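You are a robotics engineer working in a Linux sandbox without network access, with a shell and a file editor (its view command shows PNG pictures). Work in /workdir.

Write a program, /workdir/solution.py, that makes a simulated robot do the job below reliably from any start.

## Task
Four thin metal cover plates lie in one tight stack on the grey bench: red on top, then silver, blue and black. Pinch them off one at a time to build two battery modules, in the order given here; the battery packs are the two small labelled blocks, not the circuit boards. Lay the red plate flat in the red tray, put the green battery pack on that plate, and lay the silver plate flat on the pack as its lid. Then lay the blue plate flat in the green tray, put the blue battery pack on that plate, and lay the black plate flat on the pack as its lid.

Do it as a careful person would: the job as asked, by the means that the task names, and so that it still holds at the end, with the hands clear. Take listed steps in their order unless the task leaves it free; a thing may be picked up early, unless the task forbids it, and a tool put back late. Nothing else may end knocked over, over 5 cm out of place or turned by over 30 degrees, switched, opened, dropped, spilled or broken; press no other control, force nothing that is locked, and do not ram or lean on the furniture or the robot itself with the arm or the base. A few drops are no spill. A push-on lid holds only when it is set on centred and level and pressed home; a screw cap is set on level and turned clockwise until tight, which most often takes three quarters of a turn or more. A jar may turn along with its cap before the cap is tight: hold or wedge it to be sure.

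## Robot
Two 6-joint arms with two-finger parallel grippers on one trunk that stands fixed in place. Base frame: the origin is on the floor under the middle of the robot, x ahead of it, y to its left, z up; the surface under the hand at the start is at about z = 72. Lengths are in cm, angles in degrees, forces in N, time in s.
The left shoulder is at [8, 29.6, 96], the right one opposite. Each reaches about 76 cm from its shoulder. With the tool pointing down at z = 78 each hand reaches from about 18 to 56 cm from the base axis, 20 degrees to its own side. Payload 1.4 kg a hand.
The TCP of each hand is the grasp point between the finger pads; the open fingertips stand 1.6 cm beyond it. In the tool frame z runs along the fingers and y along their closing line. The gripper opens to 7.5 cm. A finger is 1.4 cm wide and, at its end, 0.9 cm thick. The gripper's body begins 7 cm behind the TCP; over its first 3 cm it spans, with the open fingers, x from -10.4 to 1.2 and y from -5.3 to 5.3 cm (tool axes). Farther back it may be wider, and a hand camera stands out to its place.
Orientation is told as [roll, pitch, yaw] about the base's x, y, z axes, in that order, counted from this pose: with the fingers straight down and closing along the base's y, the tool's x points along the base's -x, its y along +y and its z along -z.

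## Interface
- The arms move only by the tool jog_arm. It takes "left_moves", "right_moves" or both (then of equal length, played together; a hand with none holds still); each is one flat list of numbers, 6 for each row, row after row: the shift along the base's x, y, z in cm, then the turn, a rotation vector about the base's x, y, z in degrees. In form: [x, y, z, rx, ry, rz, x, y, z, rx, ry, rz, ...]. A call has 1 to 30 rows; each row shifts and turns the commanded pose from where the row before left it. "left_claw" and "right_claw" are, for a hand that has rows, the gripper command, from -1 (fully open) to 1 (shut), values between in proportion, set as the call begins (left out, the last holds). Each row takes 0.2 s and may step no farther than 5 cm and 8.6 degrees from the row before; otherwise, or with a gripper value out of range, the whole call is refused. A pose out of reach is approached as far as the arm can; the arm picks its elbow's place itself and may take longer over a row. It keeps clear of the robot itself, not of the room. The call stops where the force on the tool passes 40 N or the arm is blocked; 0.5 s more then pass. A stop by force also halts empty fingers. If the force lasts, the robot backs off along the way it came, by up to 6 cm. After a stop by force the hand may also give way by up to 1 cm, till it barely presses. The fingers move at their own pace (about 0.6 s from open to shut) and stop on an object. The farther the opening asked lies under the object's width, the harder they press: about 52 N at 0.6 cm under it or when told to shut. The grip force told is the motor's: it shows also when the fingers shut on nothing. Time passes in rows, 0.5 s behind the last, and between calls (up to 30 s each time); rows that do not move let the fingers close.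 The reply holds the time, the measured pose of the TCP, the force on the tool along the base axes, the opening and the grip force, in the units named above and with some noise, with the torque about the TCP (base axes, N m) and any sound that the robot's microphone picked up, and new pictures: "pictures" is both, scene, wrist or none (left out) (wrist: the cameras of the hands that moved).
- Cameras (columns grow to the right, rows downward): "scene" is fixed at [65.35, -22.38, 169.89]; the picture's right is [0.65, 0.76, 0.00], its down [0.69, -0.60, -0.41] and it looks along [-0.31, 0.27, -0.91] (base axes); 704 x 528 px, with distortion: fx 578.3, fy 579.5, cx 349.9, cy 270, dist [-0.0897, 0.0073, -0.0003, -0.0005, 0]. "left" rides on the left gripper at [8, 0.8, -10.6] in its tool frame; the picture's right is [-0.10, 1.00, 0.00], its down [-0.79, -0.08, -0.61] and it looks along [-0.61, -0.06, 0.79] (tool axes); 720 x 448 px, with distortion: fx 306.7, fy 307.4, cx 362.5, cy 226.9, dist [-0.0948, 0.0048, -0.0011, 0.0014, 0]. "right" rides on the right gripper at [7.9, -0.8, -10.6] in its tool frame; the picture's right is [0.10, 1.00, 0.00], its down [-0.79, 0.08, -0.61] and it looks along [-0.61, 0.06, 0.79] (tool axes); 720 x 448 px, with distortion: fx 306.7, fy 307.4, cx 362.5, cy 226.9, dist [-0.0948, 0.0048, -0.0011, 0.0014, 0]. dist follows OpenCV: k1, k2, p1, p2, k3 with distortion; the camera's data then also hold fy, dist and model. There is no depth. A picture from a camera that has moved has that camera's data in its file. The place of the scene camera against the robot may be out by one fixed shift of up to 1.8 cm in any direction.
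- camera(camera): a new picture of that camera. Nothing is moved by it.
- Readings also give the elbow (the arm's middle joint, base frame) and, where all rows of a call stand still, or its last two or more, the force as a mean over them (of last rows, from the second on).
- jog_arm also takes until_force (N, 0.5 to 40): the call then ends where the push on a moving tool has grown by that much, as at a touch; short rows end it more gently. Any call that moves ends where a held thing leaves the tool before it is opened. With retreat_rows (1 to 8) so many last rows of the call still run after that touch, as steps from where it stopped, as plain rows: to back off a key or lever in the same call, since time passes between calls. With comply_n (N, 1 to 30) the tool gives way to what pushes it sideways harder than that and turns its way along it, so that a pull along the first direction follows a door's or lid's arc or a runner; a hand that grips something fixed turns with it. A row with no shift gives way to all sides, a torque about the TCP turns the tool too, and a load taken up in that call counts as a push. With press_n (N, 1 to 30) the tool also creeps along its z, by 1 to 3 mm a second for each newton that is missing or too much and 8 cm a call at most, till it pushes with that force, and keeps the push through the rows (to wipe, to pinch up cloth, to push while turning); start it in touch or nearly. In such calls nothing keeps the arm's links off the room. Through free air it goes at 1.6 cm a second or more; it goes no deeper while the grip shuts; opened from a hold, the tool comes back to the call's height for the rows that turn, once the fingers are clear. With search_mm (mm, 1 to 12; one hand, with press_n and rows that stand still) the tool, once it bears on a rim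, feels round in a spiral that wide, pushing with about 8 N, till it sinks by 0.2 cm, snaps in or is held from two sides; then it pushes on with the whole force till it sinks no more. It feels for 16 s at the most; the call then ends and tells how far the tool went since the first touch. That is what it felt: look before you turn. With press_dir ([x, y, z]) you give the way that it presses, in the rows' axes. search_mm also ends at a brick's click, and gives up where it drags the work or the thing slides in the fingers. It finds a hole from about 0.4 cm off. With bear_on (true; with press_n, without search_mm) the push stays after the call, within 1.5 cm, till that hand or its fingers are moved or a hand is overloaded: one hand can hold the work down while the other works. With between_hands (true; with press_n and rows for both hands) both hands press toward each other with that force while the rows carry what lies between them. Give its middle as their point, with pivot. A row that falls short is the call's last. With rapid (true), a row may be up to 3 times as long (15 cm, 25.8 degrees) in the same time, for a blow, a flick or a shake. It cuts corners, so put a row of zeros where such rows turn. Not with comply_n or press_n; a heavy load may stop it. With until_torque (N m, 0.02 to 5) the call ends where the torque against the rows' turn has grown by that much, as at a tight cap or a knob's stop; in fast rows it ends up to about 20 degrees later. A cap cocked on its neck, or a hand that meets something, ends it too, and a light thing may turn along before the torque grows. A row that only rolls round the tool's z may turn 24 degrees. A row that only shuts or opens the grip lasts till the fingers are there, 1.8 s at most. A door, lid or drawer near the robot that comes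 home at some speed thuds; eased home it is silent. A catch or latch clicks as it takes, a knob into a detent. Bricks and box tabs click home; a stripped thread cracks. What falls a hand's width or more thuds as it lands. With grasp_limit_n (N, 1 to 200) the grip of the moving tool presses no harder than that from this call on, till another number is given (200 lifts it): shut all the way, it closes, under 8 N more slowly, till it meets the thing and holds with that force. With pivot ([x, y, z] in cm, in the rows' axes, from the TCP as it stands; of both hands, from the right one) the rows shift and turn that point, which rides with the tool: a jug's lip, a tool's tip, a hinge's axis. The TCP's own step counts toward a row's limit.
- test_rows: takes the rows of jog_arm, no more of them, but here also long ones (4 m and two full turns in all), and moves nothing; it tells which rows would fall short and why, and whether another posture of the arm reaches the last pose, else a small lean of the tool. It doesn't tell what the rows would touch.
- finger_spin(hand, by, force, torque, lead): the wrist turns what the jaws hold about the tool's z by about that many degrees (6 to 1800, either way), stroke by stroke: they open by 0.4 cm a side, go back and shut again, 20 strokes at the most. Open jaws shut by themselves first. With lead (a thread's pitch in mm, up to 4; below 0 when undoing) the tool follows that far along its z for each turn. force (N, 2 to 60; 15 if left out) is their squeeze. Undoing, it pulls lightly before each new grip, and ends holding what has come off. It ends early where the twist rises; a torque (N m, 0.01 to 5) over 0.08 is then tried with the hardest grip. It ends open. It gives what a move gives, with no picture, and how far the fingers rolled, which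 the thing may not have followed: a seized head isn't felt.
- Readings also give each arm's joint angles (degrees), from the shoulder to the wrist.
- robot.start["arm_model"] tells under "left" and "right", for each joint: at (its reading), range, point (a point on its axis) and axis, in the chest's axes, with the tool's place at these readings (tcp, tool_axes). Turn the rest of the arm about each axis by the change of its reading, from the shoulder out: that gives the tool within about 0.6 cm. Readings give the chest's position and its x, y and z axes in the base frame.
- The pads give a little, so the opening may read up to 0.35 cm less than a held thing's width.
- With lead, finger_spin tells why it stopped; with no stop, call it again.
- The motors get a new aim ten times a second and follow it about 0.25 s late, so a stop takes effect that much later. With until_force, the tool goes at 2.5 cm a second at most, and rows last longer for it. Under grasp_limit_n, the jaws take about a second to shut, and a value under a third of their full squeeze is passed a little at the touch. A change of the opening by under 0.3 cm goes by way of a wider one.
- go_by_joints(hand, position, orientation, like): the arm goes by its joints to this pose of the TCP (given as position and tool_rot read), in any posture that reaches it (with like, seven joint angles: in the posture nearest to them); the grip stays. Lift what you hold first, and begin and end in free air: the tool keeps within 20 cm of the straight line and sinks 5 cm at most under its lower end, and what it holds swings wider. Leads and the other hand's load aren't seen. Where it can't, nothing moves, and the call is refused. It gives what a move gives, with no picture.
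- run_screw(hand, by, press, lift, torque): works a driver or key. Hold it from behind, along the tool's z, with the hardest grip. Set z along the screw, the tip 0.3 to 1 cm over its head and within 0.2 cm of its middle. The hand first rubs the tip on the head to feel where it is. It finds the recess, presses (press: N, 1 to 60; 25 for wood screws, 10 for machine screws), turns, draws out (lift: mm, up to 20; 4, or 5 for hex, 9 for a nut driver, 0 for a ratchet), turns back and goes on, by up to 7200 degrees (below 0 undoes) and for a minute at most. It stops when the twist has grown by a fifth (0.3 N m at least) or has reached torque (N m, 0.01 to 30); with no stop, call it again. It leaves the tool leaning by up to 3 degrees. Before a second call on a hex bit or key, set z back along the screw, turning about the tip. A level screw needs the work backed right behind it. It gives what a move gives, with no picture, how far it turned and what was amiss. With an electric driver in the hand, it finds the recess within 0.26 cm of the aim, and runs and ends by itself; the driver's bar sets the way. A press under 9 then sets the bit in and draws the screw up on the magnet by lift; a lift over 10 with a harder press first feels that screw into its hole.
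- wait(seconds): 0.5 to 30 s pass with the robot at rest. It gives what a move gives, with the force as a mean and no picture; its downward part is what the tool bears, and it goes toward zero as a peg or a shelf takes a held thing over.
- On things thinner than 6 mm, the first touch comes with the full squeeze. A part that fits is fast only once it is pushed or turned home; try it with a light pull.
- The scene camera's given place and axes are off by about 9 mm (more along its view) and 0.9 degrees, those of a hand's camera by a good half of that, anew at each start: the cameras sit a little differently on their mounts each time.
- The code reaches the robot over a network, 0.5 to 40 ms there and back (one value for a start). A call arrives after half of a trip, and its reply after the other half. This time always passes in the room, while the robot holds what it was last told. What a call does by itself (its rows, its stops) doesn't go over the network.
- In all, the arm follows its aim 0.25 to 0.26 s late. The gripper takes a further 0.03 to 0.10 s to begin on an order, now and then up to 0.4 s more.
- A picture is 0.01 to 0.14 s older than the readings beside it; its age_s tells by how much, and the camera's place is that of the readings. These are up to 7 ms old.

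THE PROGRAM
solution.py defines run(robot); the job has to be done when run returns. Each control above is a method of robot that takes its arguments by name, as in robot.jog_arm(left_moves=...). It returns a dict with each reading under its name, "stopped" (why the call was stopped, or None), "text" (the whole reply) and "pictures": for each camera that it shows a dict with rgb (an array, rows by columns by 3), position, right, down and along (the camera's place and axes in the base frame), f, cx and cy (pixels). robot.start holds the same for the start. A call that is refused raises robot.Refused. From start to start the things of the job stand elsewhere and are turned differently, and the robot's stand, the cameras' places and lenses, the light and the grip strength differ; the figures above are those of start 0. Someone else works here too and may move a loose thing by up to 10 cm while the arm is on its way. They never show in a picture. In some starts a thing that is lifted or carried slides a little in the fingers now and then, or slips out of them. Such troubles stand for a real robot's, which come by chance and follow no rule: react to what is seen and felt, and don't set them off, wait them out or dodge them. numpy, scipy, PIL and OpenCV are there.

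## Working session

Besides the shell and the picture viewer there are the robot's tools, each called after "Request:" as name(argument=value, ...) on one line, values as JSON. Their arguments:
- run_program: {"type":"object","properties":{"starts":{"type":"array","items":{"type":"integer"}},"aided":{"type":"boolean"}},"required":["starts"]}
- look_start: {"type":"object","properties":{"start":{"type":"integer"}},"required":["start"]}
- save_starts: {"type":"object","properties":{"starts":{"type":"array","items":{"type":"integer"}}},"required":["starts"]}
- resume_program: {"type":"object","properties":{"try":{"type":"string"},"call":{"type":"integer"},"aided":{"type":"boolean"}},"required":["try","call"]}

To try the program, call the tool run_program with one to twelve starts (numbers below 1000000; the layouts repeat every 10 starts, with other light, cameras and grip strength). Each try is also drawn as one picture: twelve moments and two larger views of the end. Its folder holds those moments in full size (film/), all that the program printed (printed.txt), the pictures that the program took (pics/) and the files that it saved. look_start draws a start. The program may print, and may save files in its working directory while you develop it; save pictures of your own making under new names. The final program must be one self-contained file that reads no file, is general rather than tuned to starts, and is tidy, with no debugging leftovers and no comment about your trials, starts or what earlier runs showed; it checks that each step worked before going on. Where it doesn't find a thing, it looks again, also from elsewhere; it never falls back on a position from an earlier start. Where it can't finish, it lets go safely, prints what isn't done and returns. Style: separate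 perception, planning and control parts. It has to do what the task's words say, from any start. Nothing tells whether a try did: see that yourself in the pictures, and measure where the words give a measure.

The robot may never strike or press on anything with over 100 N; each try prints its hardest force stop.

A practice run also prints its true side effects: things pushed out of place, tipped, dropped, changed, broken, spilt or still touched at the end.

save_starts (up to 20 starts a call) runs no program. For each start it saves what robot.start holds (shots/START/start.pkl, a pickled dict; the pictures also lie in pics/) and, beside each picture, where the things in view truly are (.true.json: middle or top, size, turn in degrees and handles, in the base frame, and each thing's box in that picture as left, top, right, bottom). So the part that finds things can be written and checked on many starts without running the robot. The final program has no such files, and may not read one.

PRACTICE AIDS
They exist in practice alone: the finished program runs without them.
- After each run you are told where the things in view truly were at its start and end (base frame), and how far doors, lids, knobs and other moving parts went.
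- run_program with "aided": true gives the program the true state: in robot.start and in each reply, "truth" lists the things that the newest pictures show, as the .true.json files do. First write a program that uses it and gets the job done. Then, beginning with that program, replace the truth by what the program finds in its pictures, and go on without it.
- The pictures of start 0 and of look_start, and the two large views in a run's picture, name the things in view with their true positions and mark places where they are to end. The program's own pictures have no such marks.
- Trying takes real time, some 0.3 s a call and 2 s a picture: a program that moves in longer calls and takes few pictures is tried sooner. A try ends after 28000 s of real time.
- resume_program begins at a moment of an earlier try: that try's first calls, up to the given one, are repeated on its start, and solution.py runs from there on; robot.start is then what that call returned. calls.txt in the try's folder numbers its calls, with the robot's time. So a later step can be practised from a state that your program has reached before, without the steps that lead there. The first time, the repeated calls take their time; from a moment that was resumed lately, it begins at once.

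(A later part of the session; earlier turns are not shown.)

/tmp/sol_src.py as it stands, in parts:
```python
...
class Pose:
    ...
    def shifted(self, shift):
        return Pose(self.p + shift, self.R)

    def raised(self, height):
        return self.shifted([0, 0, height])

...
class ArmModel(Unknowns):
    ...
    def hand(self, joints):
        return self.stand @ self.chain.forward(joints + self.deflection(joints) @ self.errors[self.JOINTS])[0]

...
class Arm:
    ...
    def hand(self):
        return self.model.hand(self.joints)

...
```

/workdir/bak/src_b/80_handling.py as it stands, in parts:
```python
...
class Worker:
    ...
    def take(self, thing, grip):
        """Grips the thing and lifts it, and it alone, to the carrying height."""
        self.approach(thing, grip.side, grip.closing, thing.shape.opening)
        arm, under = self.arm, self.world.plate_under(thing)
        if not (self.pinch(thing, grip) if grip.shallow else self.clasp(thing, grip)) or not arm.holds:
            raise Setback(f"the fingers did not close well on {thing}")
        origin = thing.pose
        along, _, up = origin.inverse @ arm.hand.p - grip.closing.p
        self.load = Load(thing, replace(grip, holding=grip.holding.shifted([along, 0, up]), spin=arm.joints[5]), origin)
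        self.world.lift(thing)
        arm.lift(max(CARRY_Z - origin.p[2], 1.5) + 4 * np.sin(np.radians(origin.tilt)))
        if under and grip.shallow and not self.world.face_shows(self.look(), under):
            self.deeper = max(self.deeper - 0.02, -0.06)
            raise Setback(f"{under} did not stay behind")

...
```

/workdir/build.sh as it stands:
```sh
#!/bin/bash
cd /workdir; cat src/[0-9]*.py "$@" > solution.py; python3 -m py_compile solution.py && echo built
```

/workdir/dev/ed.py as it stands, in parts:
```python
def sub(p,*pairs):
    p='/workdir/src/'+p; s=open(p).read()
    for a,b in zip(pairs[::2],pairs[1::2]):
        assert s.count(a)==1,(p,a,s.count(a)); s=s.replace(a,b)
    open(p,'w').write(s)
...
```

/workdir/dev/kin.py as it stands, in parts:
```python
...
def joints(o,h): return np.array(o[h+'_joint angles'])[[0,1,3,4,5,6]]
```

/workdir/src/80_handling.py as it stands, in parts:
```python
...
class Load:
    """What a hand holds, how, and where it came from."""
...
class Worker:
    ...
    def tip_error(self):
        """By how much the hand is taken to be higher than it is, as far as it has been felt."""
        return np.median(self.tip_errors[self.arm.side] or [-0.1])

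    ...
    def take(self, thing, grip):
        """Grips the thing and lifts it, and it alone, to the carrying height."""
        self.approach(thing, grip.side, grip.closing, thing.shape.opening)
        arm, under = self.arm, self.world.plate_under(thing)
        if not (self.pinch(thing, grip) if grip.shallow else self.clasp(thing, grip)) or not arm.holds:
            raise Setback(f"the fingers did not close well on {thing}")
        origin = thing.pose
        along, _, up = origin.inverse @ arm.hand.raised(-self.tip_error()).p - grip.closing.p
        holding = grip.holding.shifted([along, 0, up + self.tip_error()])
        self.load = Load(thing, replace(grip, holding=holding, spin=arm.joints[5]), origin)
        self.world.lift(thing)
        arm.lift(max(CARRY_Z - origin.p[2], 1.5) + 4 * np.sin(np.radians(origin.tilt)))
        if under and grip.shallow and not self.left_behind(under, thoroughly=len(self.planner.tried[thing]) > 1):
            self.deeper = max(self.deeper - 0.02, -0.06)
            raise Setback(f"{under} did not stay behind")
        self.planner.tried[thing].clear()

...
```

```bash
cd /workdir; python3 - <<'E'
import sys; sys.path.insert(0,'dev')
from ed import *
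sub('src/80_handling.py','''        along, _, up = origin.inverse @ arm.hand.raised(-self.tip_error()).p - grip.closing.p
        holding = grip.holding.shifted([along, 0, up + self.tip_error()])
        self.load = Load(thing, replace(grip, holding=holding, spin=arm.joints[5]), origin)
''','''        along, _, up = origin.inverse @ arm.hand.p - grip.closing.p
        holding = grip.holding.shifted([along, 0, up])
        self.load = Load(thing, replace(grip, holding=holding, spin=arm.joints[5]), origin)
''')
E
cat dev/ed.py; ./build.sh dev/rec.py dev/hook.py; ls runs | tail -5
```

```text
def sub(p,*pairs):
    p='/workdir/src/'+p; s=open(p).read()
    for a,b in zip(pairs[::2],pairs[1::2]):
        assert s.count(a)==1,(p,a,s.count(a)); s=s.replace(a,b)
    open(p,'w').write(s)
def between(p,a,b,new):
    p='/workdir/src/'+p; s=open(p).read()
    assert s.count(a)==1,(p,a,s.count(a)); i=s.index(a); j=s.index(b,i+1) if b else len(s)
    open(p,'w').write(s[:i]+new+s[j:])
built
016_start8
017_start10
017_start11
017_start12
017_start5
Traceback (most recent call last):
  File "<stdin>", line 3, in <module>
  File "/workdir/dev/ed.py", line 2, in sub
    p='/workdir/src/'+p; s=open(p).read()
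                           ~~~~^^^
FileNotFoundError: [Errno 2] No such file or directory: '/workdir/src/src/80_handling.py'
```

```bash
cd /workdir; python3 - <<'E'
import sys; sys.path.insert(0,'dev')
from ed import *
sub('80_handling.py','''        along, _, up = origin.inverse @ arm.hand.raised(-self.tip_error()).p - grip.closing.p
        holding = grip.holding.shifted([along, 0, up + self.tip_error()])
''','''        along, _, up = origin.inverse @ arm.hand.p - grip.closing.p
        holding = grip.holding.shifted([along, 0, up])
''')
E
./build.sh dev/rec.py dev/hook.py
```

```text
built
```

Request:
run_program(starts=[30,31,32,33,35,38], aided=true)

```text
start 30: the program ran to its end; ended at 466 s after 252 calls; force stops 0; side effects: none; picture: runs/018_start30/film.png
truly, at the start (base frame, cm): aluminium plate middle [44.0, -27.0, 72.7], turned -90.0 degrees; red rework tray middle [46.4, 4.5, 73.2], turned 173.0 degrees; battery pack middle [43.0, 22.5, 73.1], turned -158.0 degrees; aluminium plate middle [44.0, -27.0, 72.5], turned -90.0 degrees; aluminium plate middle [44.0, -27.0, 72.3], turned -90.0 degrees; green pass tray middle [42.0, -13.0, 73.2], turned 0.0 degrees; battery pack middle [56.1, 25.4, 73.1], turned -132.0 degrees; aluminium plate middle [44.0, -27.0, 72.1], turned -90.0 degrees; circuit board middle [58.0, -27.0, 72.9], turned -86.0 degrees; inspect button middle [65.0, 37.0, 78.7], slid to -0.0 (shut 0.0, open 0.4)
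truly, at the end (base frame, cm): aluminium plate middle [44.8, 4.8, 72.5], turned -66.0 degrees; red rework tray middle [46.7, 4.8, 73.2], turned 174.0 degrees; aluminium plate middle [44.3, 4.7, 74.9], turned -68.0 degrees; aluminium plate middle [42.1, -12.8, 72.5], turned -90.0 degrees; green pass tray middle [41.9, -13.0, 73.2], turned 0.0 degrees; battery pack middle [42.0, -12.9, 73.7], turned -180.0 degrees; aluminium plate middle [42.1, -12.7, 74.9], turned -89.0 degrees; engrave button middle [65.0, 45.0, 78.7], slid to -0.0 (shut 0.0, open 0.4); main switch middle [65.0, 55.0, 79.1], turned to 0.0 degrees (shut 0.0, open 90.0); inspect button middle [65.0, 37.0, 78.7], slid to -0.0 (shut 0.0, open 0.4); circuit board middle [58.0, -27.0, 72.9], turned -86.0 degrees; tester lid clamp middle [67.1, -61.8, 81.7], turned to 90.0 degrees (shut 0.0, open 90.0); hex key middle [65.5, -31.0, 72.2], turned -85.0 degrees; tester lid middle [72.8, -52.0, 80.0], turned to -0.0 degrees (shut 0.0, open 100.0)
truly, parts that move: inspect button slides from 0 (shut) to 4 (open) mm: -0 at the start, -0 to -0 on the way, -0 at the end; engrave button slides from 0 (shut) to 4 (open) mm: -0 at the start, -0 to -0 on the way, -0 at the end; main switch turns from 0 (shut) to 90 (open) degrees: 0 at the start, 0 to 0 on the way, 0 at the end; flash button slides from 0 (shut) to 4 (open) mm: -0 at the start, -0 to -0 on the way, -0 at the end; test button slides from 0 (shut) to 4 (open) mm: -0 at the start, -0 to -0 on the way, -0 at the end; tester lid clamp turns from 0 (shut) to 90 (open) degrees: 90 at the start, 90 to 90 on the way, 90 at the end; kitchen scale tare button slides from 0 (shut) to 2 (open) mm: -0 at the start, -0 to -0 on the way, -0 at the end; reset button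 slides from 0 (shut) to 4 (open) mm: -0 at the start, -0 to -0 on the way, -0 at the end
the right arm stopped: stopped in row 14 (right hand): the held thing left the tool; the commanded pose is now the measured one
end n252 t466 cpu 55

start 31: the program ran to its end; ended at 468 s after 267 calls; force stops 0; side effects: none; picture: runs/018_start31/film.png
truly, at the start (base frame, cm): aluminium plate middle [44.0, -27.0, 72.7], turned -90.0 degrees; red rework tray middle [33.6, 4.8, 73.2], turned -2.0 degrees; battery pack middle [47.9, 22.4, 73.1], turned 20.0 degrees; aluminium plate middle [44.0, -27.0, 72.5], turned -90.0 degrees; aluminium plate middle [44.0, -27.0, 72.3], turned -90.0 degrees; green pass tray middle [42.0, -13.0, 73.2], turned 0.0 degrees; battery pack middle [53.3, 5.0, 73.1], turned 2.0 degrees; aluminium plate middle [44.0, -27.0, 72.1], turned -90.0 degrees; circuit board middle [58.0, -27.0, 72.9], turned -86.0 degrees; hex key middle [65.5, -31.0, 72.2], turned -85.0 degrees; test button middle [59.2, -44.0, 77.2], slid to -0.0 (shut 0.0, open 0.4); flash button middle [59.2, -49.0, 77.2], slid to -0.0 (shut 0.0, open 0.4)
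truly, at the end (base frame, cm): aluminium plate middle [33.4, 5.4, 72.5], turned -92.0 degrees; red rework tray middle [33.6, 4.8, 73.2], turned -2.0 degrees; aluminium plate middle [33.1, 5.3, 74.9], turned -93.0 degrees; aluminium plate middle [40.0, -12.9, 72.5], turned -90.0 degrees; green pass tray middle [42.2, -13.0, 73.2], turned 0.0 degrees; battery pack middle [40.0, -13.2, 73.7], turned 0.0 degrees; aluminium plate middle [39.9, -13.0, 74.9], turned -89.0 degrees; flash button middle [59.2, -49.0, 77.2], slid to -0.0 (shut 0.0, open 0.4); test button middle [59.2, -44.0, 77.2], slid to -0.0 (shut 0.0, open 0.4); engrave button middle [65.0, 45.0, 78.7], slid to -0.0 (shut 0.0, open 0.4); circuit board middle [58.0, -27.0, 72.9], turned -86.0 degrees; inspect button middle [65.0, 37.0, 78.7], slid to -0.0 (shut 0.0, open 0.4); hex key middle [65.5, -31.0, 72.2], turned -85.0 degrees; tester lid middle [72.8, -52.0, 80.0], turned to -0.0 degrees (shut 0.0, open 100.0)
truly, parts that move: test button slides from 0 (shut) to 4 (open) mm: -0 at the start, -0 to -0 on the way, -0 at the end; flash button slides from 0 (shut) to 4 (open) mm: -0 at the start, -0 to -0 on the way, -0 at the end; engrave button slides from 0 (shut) to 4 (open) mm: -0 at the start, -0 to -0 on the way, -0 at the end; main switch turns from 0 (shut) to 90 (open) degrees: 0 at the start, 0 to 0 on the way, 0 at the end; inspect button slides from 0 (shut) to 4 (open) mm: -0 at the start, -0 to -0 on the way, -0 at the end; tester lid clamp turns from 0 (shut) to 90 (open) degrees: 90 at the start, 90 to 90 on the way, 90 at the end; tester lid turns from 0 (shut) to 100 (open) degrees: -0 at the start, -0 to -0 on the way, -0 at the end; kitchen scale tare button slides from 0 (shut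) to 2 (open) mm: -0 at the start, -0 to -0 on the way, -0 at the end
the fingers did not close well on the blue plate
end n267 t468 cpu 50

start 32: the program ran to its end; ended at 480 s after 277 calls; force stops 0; side effects: none; picture: runs/018_start32/film.png
truly, at the start (base frame, cm): aluminium plate middle [49.0, -27.0, 72.7], turned -90.0 degrees; red rework tray middle [42.8, 13.1, 73.2], turned 45.0 degrees; battery pack middle [42.9, 29.4, 73.1], turned 86.0 degrees; aluminium plate middle [49.0, -27.0, 72.5], turned -90.0 degrees; aluminium plate middle [49.0, -27.0, 72.3], turned -90.0 degrees; green pass tray middle [47.0, -13.0, 73.2], turned 0.0 degrees; battery pack middle [65.0, 20.9, 73.1], turned -110.0 degrees; aluminium plate middle [49.0, -27.0, 72.1], turned -90.0 degrees
truly, at the end (base frame, cm): aluminium plate middle [40.0, 10.0, 72.5], turned -60.0 degrees; red rework tray middle [42.9, 13.3, 73.2], turned 45.0 degrees; aluminium plate middle [39.8, 9.8, 74.9], turned -59.0 degrees; aluminium plate middle [45.0, -12.8, 72.5], turned -90.0 degrees; green pass tray middle [47.1, -13.0, 73.2], turned 0.0 degrees; battery pack middle [44.9, -13.4, 73.7], turned -179.0 degrees; aluminium plate middle [45.0, -13.3, 74.9], turned -89.0 degrees; flash button middle [64.2, -49.0, 77.2], slid to -0.0 (shut 0.0, open 0.4); test button middle [64.2, -44.0, 77.2], slid to -0.0 (shut 0.0, open 0.4); engrave button middle [70.0, 45.0, 78.7], slid to -0.0 (shut 0.0, open 0.4); main switch middle [70.0, 55.0, 79.1], turned to 0.0 degrees (shut 0.0, open 90.0); inspect button middle [70.0, 37.0, 78.7], slid to -0.0 (shut 0.0, open 0.4); circuit board middle [63.0, -27.0, 72.9], turned -86.0 degrees
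truly, parts that move: engrave button slides from 0 (shut) to 4 (open) mm: -0 at the start, -0 to -0 on the way, -0 at the end; main switch turns from 0 (shut) to 90 (open) degrees: 0 at the start, 0 to 0 on the way, 0 at the end; inspect button slides from 0 (shut) to 4 (open) mm: -0 at the start, -0 to -0 on the way, -0 at the end; flash button slides from 0 (shut) to 4 (open) mm: -0 at the start, -0 to -0 on the way, -0 at the end; test button slides from 0 (shut) to 4 (open) mm: -0 at the start, -0 to -0 on the way, -0 at the end; reset button slides from 0 (shut) to 4 (open) mm: -0 at the start, -0 to -0 on the way, -0 at the end; kitchen scale tare button slides from 0 (shut) to 2 (open) mm: -0 at the start, -0 to -0 on the way, -0 at the end; tester lid turns from 0 (shut) to 100 (open) degrees: -0 at the start, -0 to -0 on the way, -0 at the end
the fingers did not close well on the silver plate
end n277 t480 cpu 50

start 33: the program ran to its end; ended at 414 s after 234 calls; force stops 0; side effects: none; picture: runs/018_start33/film.png
truly, at the start (base frame, cm): aluminium plate middle [44.0, -22.0, 72.7], turned -90.0 degrees; red rework tray middle [32.7, 10.6, 73.2], turned 174.0 degrees; battery pack middle [29.0, 31.6, 73.1], turned 121.0 degrees; aluminium plate middle [44.0, -22.0, 72.5], turned -90.0 degrees; aluminium plate middle [44.0, -22.0, 72.3], turned -90.0 degrees; green pass tray middle [41.4, -6.1, 73.2], turned -178.0 degrees; battery pack middle [57.9, 16.7, 73.1], turned -116.0 degrees; aluminium plate middle [44.0, -22.0, 72.1], turned -90.0 degrees; circuit board middle [58.0, -22.0, 72.9], turned -86.0 degrees; inspect button middle [65.0, 42.0, 78.7], slid to -0.0 (shut 0.0, open 0.4); hex key middle [65.5,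 -26.0, 72.2], turned -85.0 degrees; test button middle [59.2, -39.0, 77.2], slid to -0.0 (shut 0.0, open 0.4)
truly, at the end (base frame, cm): aluminium plate middle [31.0, 10.7, 72.5], turned -6.0 degrees; red rework tray middle [32.7, 10.6, 73.2], turned 174.0 degrees; aluminium plate middle [31.0, 10.9, 74.9], turned -6.0 degrees; aluminium plate middle [38.3, -8.3, 72.5], turned -89.0 degrees; green pass tray middle [38.6, -8.7, 73.2], turned -179.0 degrees; battery pack middle [38.8, -8.2, 73.7], turned -179.0 degrees; aluminium plate middle [38.7, -8.1, 74.9], turned -89.0 degrees; flash button middle [59.2, -44.0, 77.2], slid to -0.0 (shut 0.0, open 0.4); test button middle [59.2, -39.0, 77.2], slid to -0.0 (shut 0.0, open 0.4); engrave button middle [65.0, 50.0, 78.7], slid to -0.0 (shut 0.0, open 0.4); inspect button middle [65.0, 42.0, 78.7], slid to -0.0 (shut 0.0, open 0.4); main switch middle [65.0, 60.0, 79.1], turned to 0.0 degrees (shut 0.0, open 90.0); tester lid clamp middle [67.1, -56.8, 81.7], turned to 90.0 degrees (shut 0.0, open 90.0); circuit board middle [58.0, -22.0, 72.9], turned -86.0 degrees; tester lid middle [72.8, -47.0, 80.0], turned to -0.0 degrees (shut 0.0, open 100.0); hex key middle [65.5, -26.0, 72.2], turned -85.0 degrees
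truly, parts that move: inspect button slides from 0 (shut) to 4 (open) mm: -0 at the start, -0 to -0 on the way, -0 at the end; test button slides from 0 (shut) to 4 (open) mm: -0 at the start, -0 to -0 on the way, -0 at the end; engrave button slides from 0 (shut) to 4 (open) mm: -0 at the start, -0 to -0 on the way, -0 at the end; main switch turns from 0 (shut) to 90 (open) degrees: 0 at the start, 0 to 0 on the way, 0 at the end; flash button slides from 0 (shut) to 4 (open) mm: -0 at the start, -0 to -0 on the way, -0 at the end; tester lid clamp turns from 0 (shut) to 90 (open) degrees: 90 at the start, 90 to 90 on the way, 90 at the end; tester lid turns from 0 (shut) to 100 (open) degrees: -0 at the start, -0 to -0 on the way, -0 at the end; kitchen scale tare button slides from 0 (shut) to 2 (open) mm: -0 at the start, -0 to -0 on the way, -0 at the end
end n234 t414 cpu 48

start 35: the program ran to its end; ended at 515 s after 283 calls; force stops 0; side effects: none; picture: runs/018_start35/film.png
truly, at the start (base frame, cm): aluminium plate middle [44.0, -27.0, 72.7], turned -90.0 degrees; red rework tray middle [36.2, 2.9, 73.2], turned 1.0 degrees; battery pack middle [33.4, 20.8, 73.1], turned 143.0 degrees; aluminium plate middle [44.0, -27.0, 72.5], turned -90.0 degrees; aluminium plate middle [44.0, -27.0, 72.3], turned -90.0 degrees; green pass tray middle [42.0, -13.0, 73.2], turned 0.0 degrees; battery pack middle [50.4, 22.6, 73.1], turned -68.0 degrees; aluminium plate middle [44.0, -27.0, 72.1], turned -90.0 degrees; inspect button middle [65.0, 37.0, 78.7], slid to -0.0 (shut 0.0, open 0.4); test button middle [59.2, -44.0, 77.2], slid to -0.0 (shut 0.0, open 0.4); flash button middle [59.2, -49.0, 77.2], slid to -0.0 (shut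 0.0, open 0.4); engrave button middle [65.0, 45.0, 78.7], slid to -0.0 (shut 0.0, open 0.4); reset button middle [73.0, 34.5, 78.7], slid to -0.0 (shut 0.0, open 0.4); circuit board middle [58.0, -27.0, 72.9], turned -86.0 degrees
truly, at the end (base frame, cm): aluminium plate middle [41.0, 1.6, 72.5], turned -7.0 degrees; red rework tray middle [36.0, 2.8, 73.2], turned 0.0 degrees; battery pack middle [40.8, 1.6, 73.7], turned 83.0 degrees; aluminium plate middle [41.4, 1.6, 74.9], turned -7.0 degrees; aluminium plate middle [40.3, -12.9, 72.5], turned -90.0 degrees; green pass tray middle [42.5, -12.6, 73.2], turned 0.0 degrees; battery pack middle [40.3, -13.4, 73.7], turned -179.0 degrees; aluminium plate middle [40.2, -13.6, 74.9], turned -90.0 degrees; flash button middle [59.2, -49.0, 77.2], slid to -0.0 (shut 0.0, open 0.4); test button middle [59.2, -44.0, 77.2], slid to -0.0 (shut 0.0, open 0.4); engrave button middle [65.0, 45.0, 78.7], slid to -0.0 (shut 0.0, open 0.4); main switch middle [65.0, 55.0, 79.1], turned to 0.0 degrees (shut 0.0, open 90.0); inspect button middle [65.0, 37.0, 78.7], slid to -0.0 (shut 0.0, open 0.4); circuit board middle [58.0, -27.0, 72.9], turned -86.0 degrees; tester lid clamp middle [67.1, -61.8, 81.7], turned to 90.0 degrees (shut 0.0, open 90.0); hex key middle [65.5, -31.0, 72.2], turned -85.0 degrees
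truly, parts that move: inspect button slides from 0 (shut) to 4 (open) mm: -0 at the start, -0 to -0 on the way, -0 at the end; test button slides from 0 (shut) to 4 (open) mm: -0 at the start, -0 to -0 on the way, -0 at the end; flash button slides from 0 (shut) to 4 (open) mm: -0 at the start, -0 to -0 on the way, -0 at the end; engrave button slides from 0 (shut) to 4 (open) mm: -0 at the start, -0 to -0 on the way, -0 at the end; reset button slides from 0 (shut) to 4 (open) mm: -0 at the start, -0 to -0 on the way, -0 at the end; main switch turns from 0 (shut) to 90 (open) degrees: 0 at the start, 0 to 0 on the way, 0 at the end; tester lid clamp turns from 0 (shut) to 90 (open) degrees: 90 at the start, 90 to 90 on the way, 90 at the end; tester lid turns from 0 (shut) to 100 (open) degrees: -0 at the start, -0 to -0 on the way, -0 at the end
the right arm stopped: stopped in row 15 (right hand): the held thing left the tool; the commanded pose is now the measured one
the right arm stopped: stopped in row 6 (right hand): the held thing left the tool; the commanded pose is now the measured one
the right arm stopped: stopped in row 5 (right hand): the held thing left the tool; the commanded pose is now the measured one
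end n283 t515 cpu 81

start 38: the program ran to its end; ended at 917 s after 426 calls; force stops 0; side effects: none; picture: runs/018_start38/film.png
truly, at the start (base frame, cm): aluminium plate middle [44.0, -22.0, 72.7], turned -90.0 degrees; red rework tray middle [36.1, 9.8, 73.2], turned -171.0 degrees; battery pack middle [31.6, 26.1, 73.1], turned 63.0 degrees; aluminium plate middle [44.0, -22.0, 72.5], turned -90.0 degrees; aluminium plate middle [44.0, -22.0, 72.3], turned -90.0 degrees; green pass tray middle [46.3, -7.8, 73.2], turned 174.0 degrees; battery pack middle [53.2, 30.1, 73.1], turned -35.0 degrees; aluminium plate middle [44.0, -22.0, 72.1], turned -90.0 degrees; circuit board middle [58.0, -22.0, 72.9], turned -86.0 degrees; hex key middle [65.5, -26.0, 72.2], turned -85.0 degrees
truly, at the end (base frame, cm): aluminium plate middle [36.3, 9.9, 72.5], turned -36.0 degrees; red rework tray middle [36.2, 9.9, 73.2], turned -171.0 degrees; battery pack middle [36.5, 9.8, 73.7], turned 54.0 degrees; aluminium plate middle [50.9, 1.6, 72.1], turned -57.0 degrees; aluminium plate middle [44.0, -22.0, 72.3], turned -90.0 degrees; green pass tray middle [46.4, -9.1, 73.2], turned 173.0 degrees; battery pack middle [53.2, 30.1, 73.1], turned -35.0 degrees; aluminium plate middle [44.0, -22.0, 72.1], turned -90.0 degrees; flash button middle [59.2, -44.0, 77.2], slid to -0.0 (shut 0.0, open 0.4); test button middle [59.2, -39.0, 77.2], slid to -0.0 (shut 0.0, open 0.4); engrave button middle [65.0, 50.0, 78.7], slid to -0.0 (shut 0.0, open 0.4); inspect button middle [65.0, 42.0, 78.7], slid to -0.0 (shut 0.0, open 0.4); tester lid clamp middle [67.1, -56.8, 81.7], turned to 90.0 degrees (shut 0.0, open 90.0); circuit board middle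 [58.0, -22.0, 72.9], turned -86.0 degrees
truly, parts that move: engrave button slides from 0 (shut) to 4 (open) mm: -0 at the start, -0 to -0 on the way, -0 at the end; inspect button slides from 0 (shut) to 4 (open) mm: -0 at the start, -0 to -0 on the way, -0 at the end; main switch turns from 0 (shut) to 90 (open) degrees: 0 at the start, 0 to 0 on the way, 0 at the end; flash button slides from 0 (shut) to 4 (open) mm: -0 at the start, -0 to -0 on the way, -0 at the end; test button slides from 0 (shut) to 4 (open) mm: -0 at the start, -0 to -0 on the way, -0 at the end; tester lid clamp turns from 0 (shut) to 90 (open) degrees: 90 at the start, 90 to 90 on the way, 90 at the end; tester lid turns from 0 (shut) to 100 (open) degrees: -0 at the start, -0 to -0 on the way, -0 at the end; kitchen scale tare button slides from 0 (shut) to 2 (open) mm: -0 at the start, -0 to -0 on the way, -0 at the end
the fingers did not close well on the red plate
the right arm stopped: stopped in row 12 (right hand): the held thing left the tool; the commanded pose is now the measured one
the left hand does not settle
DRAG the silver plate n182 [50.24  1.12 73.18] tilt 20 to [50.99  2.42 73.28]
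the fingers did not get down to the silver plate
DRAG the silver plate n194 [50.19  1.12 73.16] tilt 20 to [50.94  2.42 73.29]
the fingers did not get down to the silver plate
DRAG the silver plate n206 [50.23  1.12 73.21] tilt 20 to [51.38  2.08 73.33]
the silver plate is not where it was
the silver plate is not where it was
the silver plate is not where it was
the silver plate is not where it was
DRAG the silver plate n319 [51.45  1.46 72.  ] tilt 0 to [52.06  4.91 72.  ]
the silver plate is not where it was
the silver plate is not where it was
DRAG the silver plate n363 [51.49  1.45 72.  ] tilt 0 to [52.1  4.9 72. ]
the silver plate is not where it was
the silver plate is not where it was
the silver plate is not where it was
Not done: the silver plate on the green pack.
Not done: the blue plate on the green tray.
Not done: the blue pack on the blue plate.
Not done: the black plate on the blue pack.
end n426 t917 cpu 193
```

```bash
cd /workdir; grep -v 'give\|module cpu' runs/018_start38/out.txt | awk '!/track .* True vis .* sup (0\.9|1\.0)/ || /tilt [1-9]/' | awk '/held thing left/{f=1} f' | head -150 | cut -c1-170
```

```text
   STOP 156 stopped in row 12 (right hand): the held thing left the tool; the commanded pose is now the measured one
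the right arm stopped: stopped in row 12 (right hand): the held thing left the tool; the commanded pose is now the measured one
  let go n156 t281 [ 13.34   0.43   3.27   0.49  -1.05 161.59]
 FIND the silver plate n157 [38.43 57.43 -6.95 12.05]
  look v29 right n160 t285 cpu 0.3
    seek the silver plate False cpu 3.4 merit 0.52 vis 0.70 at [49.92  1.64 72.96] 
    track the green tray True vis 0.56 sup 0.79 sur 1 err [ 0.77 -0.02  0.07] yaw 0 tilt 0/0
  look v30 left n165 t303 cpu 0.3
    seek the silver plate True cpu 1.3 merit 0.94 vis 1.00 at [49.94  1.17 73.77] err [ 0.54 -0.1   0.26] yaw 0 tilt 19/19
  look v31 left n167 t307 cpu 0.3
    track the silver plate True vis 1.00 sup 0.99 sur 1 err [ 0.55 -0.05  0.17] yaw 0 tilt 19/19
 TAKE the silver plate n167 t307 left deep risk 0.6 strain 0.0 [  0.55  -0.    -0.17  10.99  -0.   179.66]
  look v32 left n170 t311 cpu 0.3
    track the silver plate True vis 0.94 sup 0.89 sur 7 err [ 0.82 -0.14 -0.31] yaw -0 tilt 20/19
  look v33 left n172 t314 cpu 0.4
    track the silver plate True vis 0.96 sup 0.79 sur 1 err [ 0.84 -0.15 -0.33] yaw 0 tilt 20/19
the left hand does not settle
  look v34 scene n182 t337 cpu 0.2
  dragplan cpu 4.8 ('left', array([  1.34,   1.2 ,   0.2 ,  -2.05, -21.26, -60.57]))
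DRAG the silver plate n182 [50.24  1.12 73.18] tilt 20 to [50.99  2.42 73.28]
  look v35 left n185 t348 cpu 0.4
    track the silver plate True vis 0.83 sup 0.82 sur 4 err [ 0.92 -0.16 -0.36] yaw 1 tilt 20/19
  look v36 left n187 t351 cpu 0.3
    track the silver plate True vis 0.78 sup 0.74 sur 1 err [ 0.89 -0.14 -0.35] yaw 1 tilt 20/19
the fingers did not get down to the silver plate
  look v37 scene n194 t364 cpu 0.2
  dragplan cpu 4.6 ('left', array([   1.35,   -1.2 ,    0.2 ,   -5.54,  -31.17, -121.37]))
DRAG the silver plate n194 [50.19  1.12 73.16] tilt 20 to [50.94  2.42 73.29]
  look v38 left n197 t375 cpu 0.1
    track the silver plate True vis 1.00 sup 0.97 sur 14 err [ 0.41  0.05 -0.23] yaw 1 tilt 20/18
  look v39 left n199 t377 cpu 0.1
    track the silver plate True vis 0.79 sup 0.98 sur 11 err [ 0.43  0.05 -0.2 ] yaw 1 tilt 20/18
the fingers did not get down to the silver plate
  look v40 scene n206 t390 cpu 0.2
  dragplan cpu 6.1 ('left', array([   1.18,   -1.2 ,    0.2 ,   -2.21,  -25.82, -151.69]))
DRAG the silver plate n206 [50.23  1.12 73.21] tilt 20 to [51.38  2.08 73.33]
    track the green tray False vis 0.52 sup 0.18 sur 6 err [0.69 1.31 0.06] yaw 0 tilt 0/0
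    seek the green tray True cpu 0.5 merit 0.67 vis 0.56 at [47.19 -9.13 72.  ] err [ 0.79 -0.03  0.05] yaw -0 tilt 0/0
  look v41 left n209 t403 cpu 0.6
    track the silver plate True vis 0.86 sup 0.98 sur 3 err [ 0.63 -0.26 -0.18] yaw -1 tilt 19/17
    track the green tray True vis 0.53 sup 0.75 sur 0 err [ 0.68 -0.22  0.05] yaw -1 tilt 0/0
  look v42 left n211 t406 cpu 0.4
    track the silver plate True vis 0.76 sup 0.94 sur 0 err [ 0.62 -0.25 -0.16] yaw -1 tilt 19/17
 FIND the silver plate n216 [47.38 55.38 -1.92  6.08]
  look v43 left n219 t418 cpu 0.4
    seek the silver plate True cpu 3.8 merit 0.74 vis 0.93 at [51.47  1.49 72.  ] err [ 0.77 -0.2   0.  ] yaw -1 tilt 0/0
  look v44 left n221 t424 cpu 0.4
    track the silver plate True vis 0.90 sup 0.85 sur 1 err [ 0.69 -0.2  -0.  ] yaw -1 tilt 0/0
 TAKE the silver plate n221 t424 left shallow risk 6.4 strain 0.2 [  0.56  -0.     0.16  21.94  -0.   178.66]
    track the green tray True vis 0.82 sup 0.76 sur 2 err [ 0.72 -0.22  0.05] yaw -0 tilt 0/0
  look v45 left n224 t429 cpu 0.4
    track the silver plate True vis 0.92 sup 0.76 sur 4 err [ 0.73 -0.14 -0.  ] yaw -1 tilt 0/0
  look v46 left n226 t431 cpu 0.4
    track the silver plate False vis 0.90 sup 0.57 sur 1 err [ 0.73 -0.14 -0.  ] yaw -1 tilt 0/0
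    seek the silver plate False cpu 3.0 merit 0.54 vis 0.89 at [51.42  1.71 72.  ] 
the silver plate is not where it was
 FIND the silver plate n227 [40.43 62.43 -9.44 12.56]
  look v47 right n233 t450 cpu 0.1
    seek the silver plate True cpu 1.5 merit 0.80 vis 0.80 at [51.32  1.49 72.  ] err [ 0.62 -0.21  0.  ] yaw -1 tilt 0/0
  look v48 left n236 t462 cpu 0.5
    track the silver plate True vis 0.90 sup 0.88 sur 0 err [ 0.65 -0.18 -0.  ] yaw -1 tilt 0/0
 TAKE the silver plate n236 t462 left shallow risk 6.4 strain 0.2 [  0.56  -0.     0.16  21.94  -0.   178.66]
    track the green tray True vis 0.82 sup 0.76 sur 3 err [ 0.74 -0.19  0.04] yaw -0 tilt 0/0
  look v49 left n239 t467 cpu 0.4
    track the silver plate True vis 0.92 sup 0.74 sur 5 err [ 0.72 -0.11 -0.01] yaw -1 tilt 0/0
    track the green tray True vis 0.78 sup 0.80 sur 2 err [ 0.75 -0.18  0.04] yaw -0 tilt 0/0
  look v50 left n241 t469 cpu 0.4
    track the silver plate False vis 0.88 sup 0.61 sur 3 err [ 0.72 -0.11 -0.01] yaw -1 tilt 0/0
    seek the silver plate True cpu 3.9 merit 0.68 vis 0.88 at [51.43  1.81 72.  ] err [ 0.73  0.11 -0.  ] yaw -1 tilt 0/0
  look v51 left n253 t489 cpu 0.4
    track the silver plate False vis 0.73 sup 0.50 sur 1 err [ 0.63  0.12 -0.  ] yaw -0 tilt 0/0
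    seek the silver plate False cpu 3.8 merit 0.51 vis 0.92 at [44.51  2.76 74.56] 
the silver plate is not where it was
 FIND the silver plate n254 [40.43 62.43 -9.18 12.82]
  look v52 right n260 t509 cpu 0.5
    seek the silver plate True cpu 3.9 merit 0.83 vis 0.81 at [51.37  1.51 72.  ] err [ 0.56 -0.21  0.  ] yaw 1 tilt 0/0
  look v53 left n263 t524 cpu 0.5
    track the silver plate True vis 0.96 sup 0.86 sur 0 err [ 0.57 -0.21  0.  ] yaw 1 tilt 0/0
 TAKE the silver plate n263 t524 left shallow risk 6.0 strain 0.7 [ -0.24   0.     0.16  21.94  -0.   178.66]
    track the green tray True vis 0.82 sup 0.80 sur 2 err [ 0.74 -0.19  0.05] yaw -0 tilt 0/0
  look v54 left n266 t528 cpu 0.4
    track the silver plate True vis 0.94 sup 0.83 sur 1 err [ 0.6  -0.22  0.  ] yaw 1 tilt 0/0
  look v55 left n268 t531 cpu 0.5
    track the silver plate False vis 0.92 sup 0.63 sur 0 err [ 0.6  -0.22  0.  ] yaw 1 tilt 0/0
    seek the silver plate True cpu 3.5 merit 0.64 vis 0.92 at [51.4   1.43 72.  ] err [ 0.59 -0.25 -0.  ] yaw 0 tilt 0/0
  look v56 left n280 t550 cpu 0.4
    track the silver plate False vis 0.77 sup 0.53 sur 1 err [ 0.59 -0.25 -0.  ] yaw 0 tilt 0/0
    seek the silver plate False cpu 3.9 merit 0.56 vis 0.77 at [51.49  1.55 72.  ] 
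the silver plate is not where it was
 FIND the silver plate n281 [40.39 62.39 -9.55 12.45]
  look v57 right n287 t570 cpu 0.5
    seek the silver plate True cpu 1.6 merit 0.84 vis 0.80 at [51.39  1.43 72.  ] err [ 0.59 -0.27  0.  ] yaw 0 tilt 0/0
  look v58 left n290 t583 cpu 0.5
    track the silver plate True vis 0.96 sup 0.88 sur 0 err [ 0.6  -0.24 -0.  ] yaw 0 tilt 0/0
 TAKE the silver plate n290 t583 left shallow risk 6.4 strain 1.2 [  0.56  -0.     0.16  21.94  -0.   178.66]
    track the green tray True vis 0.82 sup 0.77 sur 1 err [ 0.74 -0.2   0.05] yaw -0 tilt 0/0
  look v59 left n293 t587 cpu 0.6
    track the silver plate True vis 0.92 sup 0.74 sur 4 err [ 0.65 -0.17 -0.01] yaw 0 tilt 0/0
    track the green tray True vis 0.78 sup 0.80 sur 2 err [ 0.74 -0.2   0.05] yaw -0 tilt 0/0
  look v60 left n295 t590 cpu 0.7
    track the silver plate False vis 0.91 sup 0.66 sur 3 err [ 0.65 -0.17 -0.01] yaw 0 tilt 0/0
    seek the silver plate True cpu 5.4 merit 0.64 vis 0.91 at [51.48  1.77 72.  ] err [ 0.67  0.07 -0.  ] yaw -0 tilt 0/0
  look v61 left n307 t611 cpu 0.6
    track the silver plate False vis 0.74 sup 0.54 sur 1 err [ 0.67  0.07 -0.  ] yaw -0 tilt 0/0
    seek the silver plate False cpu 3.5 merit 0.52 vis 0.75 at [51.45  1.62 72.  ] 
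the silver plate is not where it was
 FIND the silver plate n308 [40.47 62.47 -9.23 12.77]
  look v62 right n314 t631 cpu 0.4
    seek the silver plate True cpu 2.9 merit 0.81 vis 0.81 at [51.43  1.47 72.  ] err [ 0.63 -0.24  0.  ] yaw -0 tilt 0/0
  look v63 left n317 t645 cpu 0.5
    track the silver plate True vis 1.00 sup 0.84 sur 0 err [ 0.65 -0.24  0.  ] yaw 0 tilt 0/0
  look v64 scene n319 t652 cpu 0.1
  dragplan cpu 8.3 ('left', array([   1.23,   -1.16,    0.2 ,  -19.98,   -4.82, -151.86]))
DRAG the silver plate n319 [51.45  1.46 72.  ] tilt 0 to [52.06  4.91 72.  ]
    track the green tray True vis 0.52 sup 0.74 sur 1 err [ 0.74 -0.2   0.05] yaw -0 tilt 0/0
  look v65 left n322 t666 cpu 0.5
    track the silver plate True vis 0.84 sup 0.71 sur 0 err [ 0.64 -0.23 -0.  ] yaw 0 tilt 0/0
    track the green tray True vis 0.52 sup 0.74 sur 1 err [ 0.73 -0.2   0.05] yaw -0 tilt 0/0
  look v66 left n324 t669 cpu 0.5
    track the silver plate False vis 0.62 sup 0.54 sur 3 err [ 0.63 -0.23 -0.  ] yaw 0 tilt 0/0
    seek the silver plate False cpu 3.9 merit 0.20 vis 0.73 at [45.56  3.02 73.47] 
the silver plate is not where it was
 FIND the silver plate n325 [40.43 62.43 -9.53 12.47]
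  look v67 right n331 t689 cpu 0.4
    seek the silver plate True cpu 1.1 merit 0.89 vis 0.80 at [51.45  1.48 72.  ] err [ 0.65 -0.22  0.  ] yaw 0 tilt 0/0
    track the green tray True vis 0.60 sup 0.79 sur 1 err [ 0.73 -0.2   0.05] yaw -0 tilt 0/0
  look v68 left n334 t701 cpu 0.5
    track the silver plate True vis 1.00 sup 0.87 sur 0 err [ 0.63 -0.24  0.  ] yaw 0 tilt 0/0
 TAKE the silver plate n334 t701 left shallow risk 7.8 strain 0.0 [  1.36  -0.     0.16  21.94  -0.   178.66]
    track the green tray True vis 0.81 sup 0.80 sur 0 err [ 0.74 -0.2   0.05] yaw -0 tilt 0/0
  look v69 left n337 t706 cpu 0.4
    track the silver plate True vis 0.92 sup 0.73 sur 3 err [ 0.67 -0.17 -0.01] yaw 0 tilt 0/0
  look v70 left n339 t709 cpu 0.6
    track the silver plate True vis 0.88 sup 0.79 sur 2 err [ 0.69 -0.13 -0.01] yaw 0 tilt 0/0
  look v71 left n351 t725 cpu 0.6
    track the silver plate False vis 0.75 sup 0.62 sur 0 err [ 0.69 -0.13 -0.01] yaw 0 tilt 0/0
    seek the silver plate False cpu 3.0 merit 0.59 vis 0.75 at [51.5   1.52 72.  ] 
the silver plate is not where it was
 FIND the silver plate n352 [40.49 62.49 -9.43 12.57]
  look v72 right n358 t744 cpu 0.4
    seek the silver plate True cpu 1.2 merit 0.81 vis 0.80 at [51.49  1.46 72.  ] err [ 0.7  -0.23  0.  ] yaw 0 tilt 0/0
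  look v73 left n361 t756 cpu 0.4
    track the silver plate True vis 1.00 sup 0.87 sur 0 err [ 0.69 -0.25  0.  ] yaw 0 tilt 0/0
  look v74 scene n363 t762 cpu 0.1
  dragplan cpu 9.5 ('left', array([   1.23,   -1.16,    0.2 ,  -20.02,   -4.78, -152.12]))
DRAG the silver plate n363 [51.49  1.45 72.  ] tilt 0 to [52.1  4.9 72. ]
    track the green tray True vis 0.53 sup 0.74 sur 1 err [ 0.74 -0.21  0.06] yaw -0 tilt 0/0
  look v75 left n366 t778 cpu 0.5
    track the silver plate True vis 0.85 sup 0.73 sur 0 err [ 0.68 -0.24  0.  ] yaw 0 tilt 0/0
    track the green tray True vis 0.51 sup 0.72 sur 1 err [ 0.74 -0.21  0.06] yaw -0 tilt 0/0
```

```bash
cd /workdir; cat dev/load.py dev/sv.py dev/t7.py dev/p2.py
```

```text
import glob,pickle,os,json,sys
import numpy as np, cv2
np.set_printoptions(precision=2,suppress=True,linewidth=200)
SRC=''.join(open(f).read() for f in sorted(glob.glob('/workdir/src/[0-9]*.py')))
open('/tmp/sol_src.py','w').write(SRC)
exec(compile(SRC,'/tmp/sol_src.py','exec'))
def shot(s): return pickle.load(open(f'/workdir/shots/{s}/start.pkl','rb'))
def show(ims,cols=2,name='a'):
    ims=list(ims); H=max(i.shape[0] for i in ims); W=max(i.shape[1] for i in ims)
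    ims=[cv2.copyMakeBorder(i,0,H-i.shape[0],0,W-i.shape[1],0) for i in ims]
    while len(ims)%cols: ims.append(np.zeros_like(ims[0]))
    cv2.imwrite(f'/workdir/pics/{name}.png',np.vstack([np.hstack(ims[k:k+cols]) for k in range(0,len(ims),cols)])[:,:,::-1])
def draw(im,v,shape,pose,col=(255,255,0)):
    for c,_ in shape.contours:
        for p in outline(v,pose,c)[1]:
            if 0<=p[0]<im.shape[1]-1 and 0<=p[1]<im.shape[0]-1: im[int(p[1]+.5),int(p[0]+.5)]=col
def rec(run):
    r=pickle.load(open(f'/workdir/runs/{run}/rec.pkl','rb'))
    for f in sorted(glob.glob(f'/workdir/runs/{run}/views*.pkl')): r['views']+=pickle.load(open(f,'rb'))
    return r
def getview(run,V):
    if 'png' in V['pic']: rgb=cv2.imdecode(V['pic']['png'],1)
    else:
        fs=[f for f in glob.glob(f"/workdir/runs/{run}/pics/*_{V['cam']}.json") if np.abs(np.array(json.load(open(f))['position'])-V['pic']['position']).max()<.012]
        if not fs: return None
        rgb=cv2.imread(fs[0][:-4]+'png')[:,:,::-1].copy()
    v=View(V['cam'],dict(V['pic'],rgb=rgb),V['joints']); v.pose=Pose.of_twist(V['pose']); v.doubt=V['doubt']; v.rgb=rgb
    return v
def crop(v,p,half=80,size=280,im=None):
    c=v.project(np.array(p)); return cv2.resize(cv2.getRectSubPix(v.rgb if im is None else im,(2*half,2*half),(float(c[0]),float(c[1]))),(size,size),interpolation=cv2.INTER_CUBIC)
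def world_of(r,V):
    st=dict(r['start']); W=World(st)
    for t in W.things:
        if str(t) in V['things']:
            tw,layer,ns=V['things'][str(t)]; W.put(t,Pose.of_twist(tw)); t.layer=layer
            if not ns: t.stacked_on=()
    return W
def gv(run,r,i):
    V=r['views'][i]; v=getview(run,V)
    if 'hidden' in V: v.hidden=cv2.imdecode(V['hidden'],0)
    return v,world_of(r,V),V
def annotated(v,W,hid=True):
    im=v.rgb.copy()
    if hid: cv2.drawContours(im,cv2.findContours(v.hidden,cv2.RETR_LIST,cv2.CHAIN_APPROX_NONE)[0],-1,(255,0,255),1)
    for t in W.known: draw(im,v,t.shape,t.pose)
    return im
exec(open('/workdir/dev/load.py').read())
run=sys.argv[1]; r=rec(run); ims=[]
for i in sys.argv[2:]:
    v,W,V=gv(run,r,int(i.rstrip('r'))); im=v.rgb.copy() if i.endswith('r') else annotated(v,W); cv2.putText(im,i,(5,20),0,.7,(255,255,0),2); ims.append(im)
show(ims,2 if len(ims)>1 else 1)
exec(open('/workdir/dev/load.py').read())
r=rec(sys.argv[1])
for a in sys.argv[2:]:
    a,b=map(int,a.split('-'))
    for i in range(a,b+1):
        n,k,o=r['log'][i-1]
        if n=='camera': print(i,'cam'); continue
        s='left' if 'left_moves' in k else 'right'
        m=np.reshape(k.get(s+'_moves',[]),(-1,6))
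        print(i,s[0],len(m),'cmd',m.sum(0)[:3],k.get(s+'_claw','') and '%.2f'%k[s+'_claw'],o[s+'_position'],o[s+'_tool_rot'],o[s+'_contact_force'],o[s+'_opening'])
    print()
exec(open('/workdir/dev/cov.py').read().replace("__name__=='__main__'","False"))
run=sys.argv[1]; r=rec(run); v,W,V=gv(run,r,int(sys.argv[2])); P=Planner(W)
t=[x for x in W.things if str(x)==sys.argv[3]][0]
print(t.pose.twist,t.pose.tilt,W.rest(t,t.pose).twist, W.rest(t,t.pose).tilt, t.pose.R)
print([ (g.side,g.cost,g.shallow,g.closing.twist) for g in P.grips(t,t.pose)][:5])
show([topview(W,t,size=600,half=10)],1)
for y in (3.65,3.1,2.65,2.2,-2.2,-2.65,-3.1,-3.65):
    pts=t.pose@np.array([[x,y,0] for x in np.arange(-4,4.1,.5)]); print(y,pts[:,2]-ground(pts,W.around(t)))
```

```bash
cd /workdir; python3 dev/sv.py 018_start38 32 33 46 46r 51 51r
```

```text
(no output)
```

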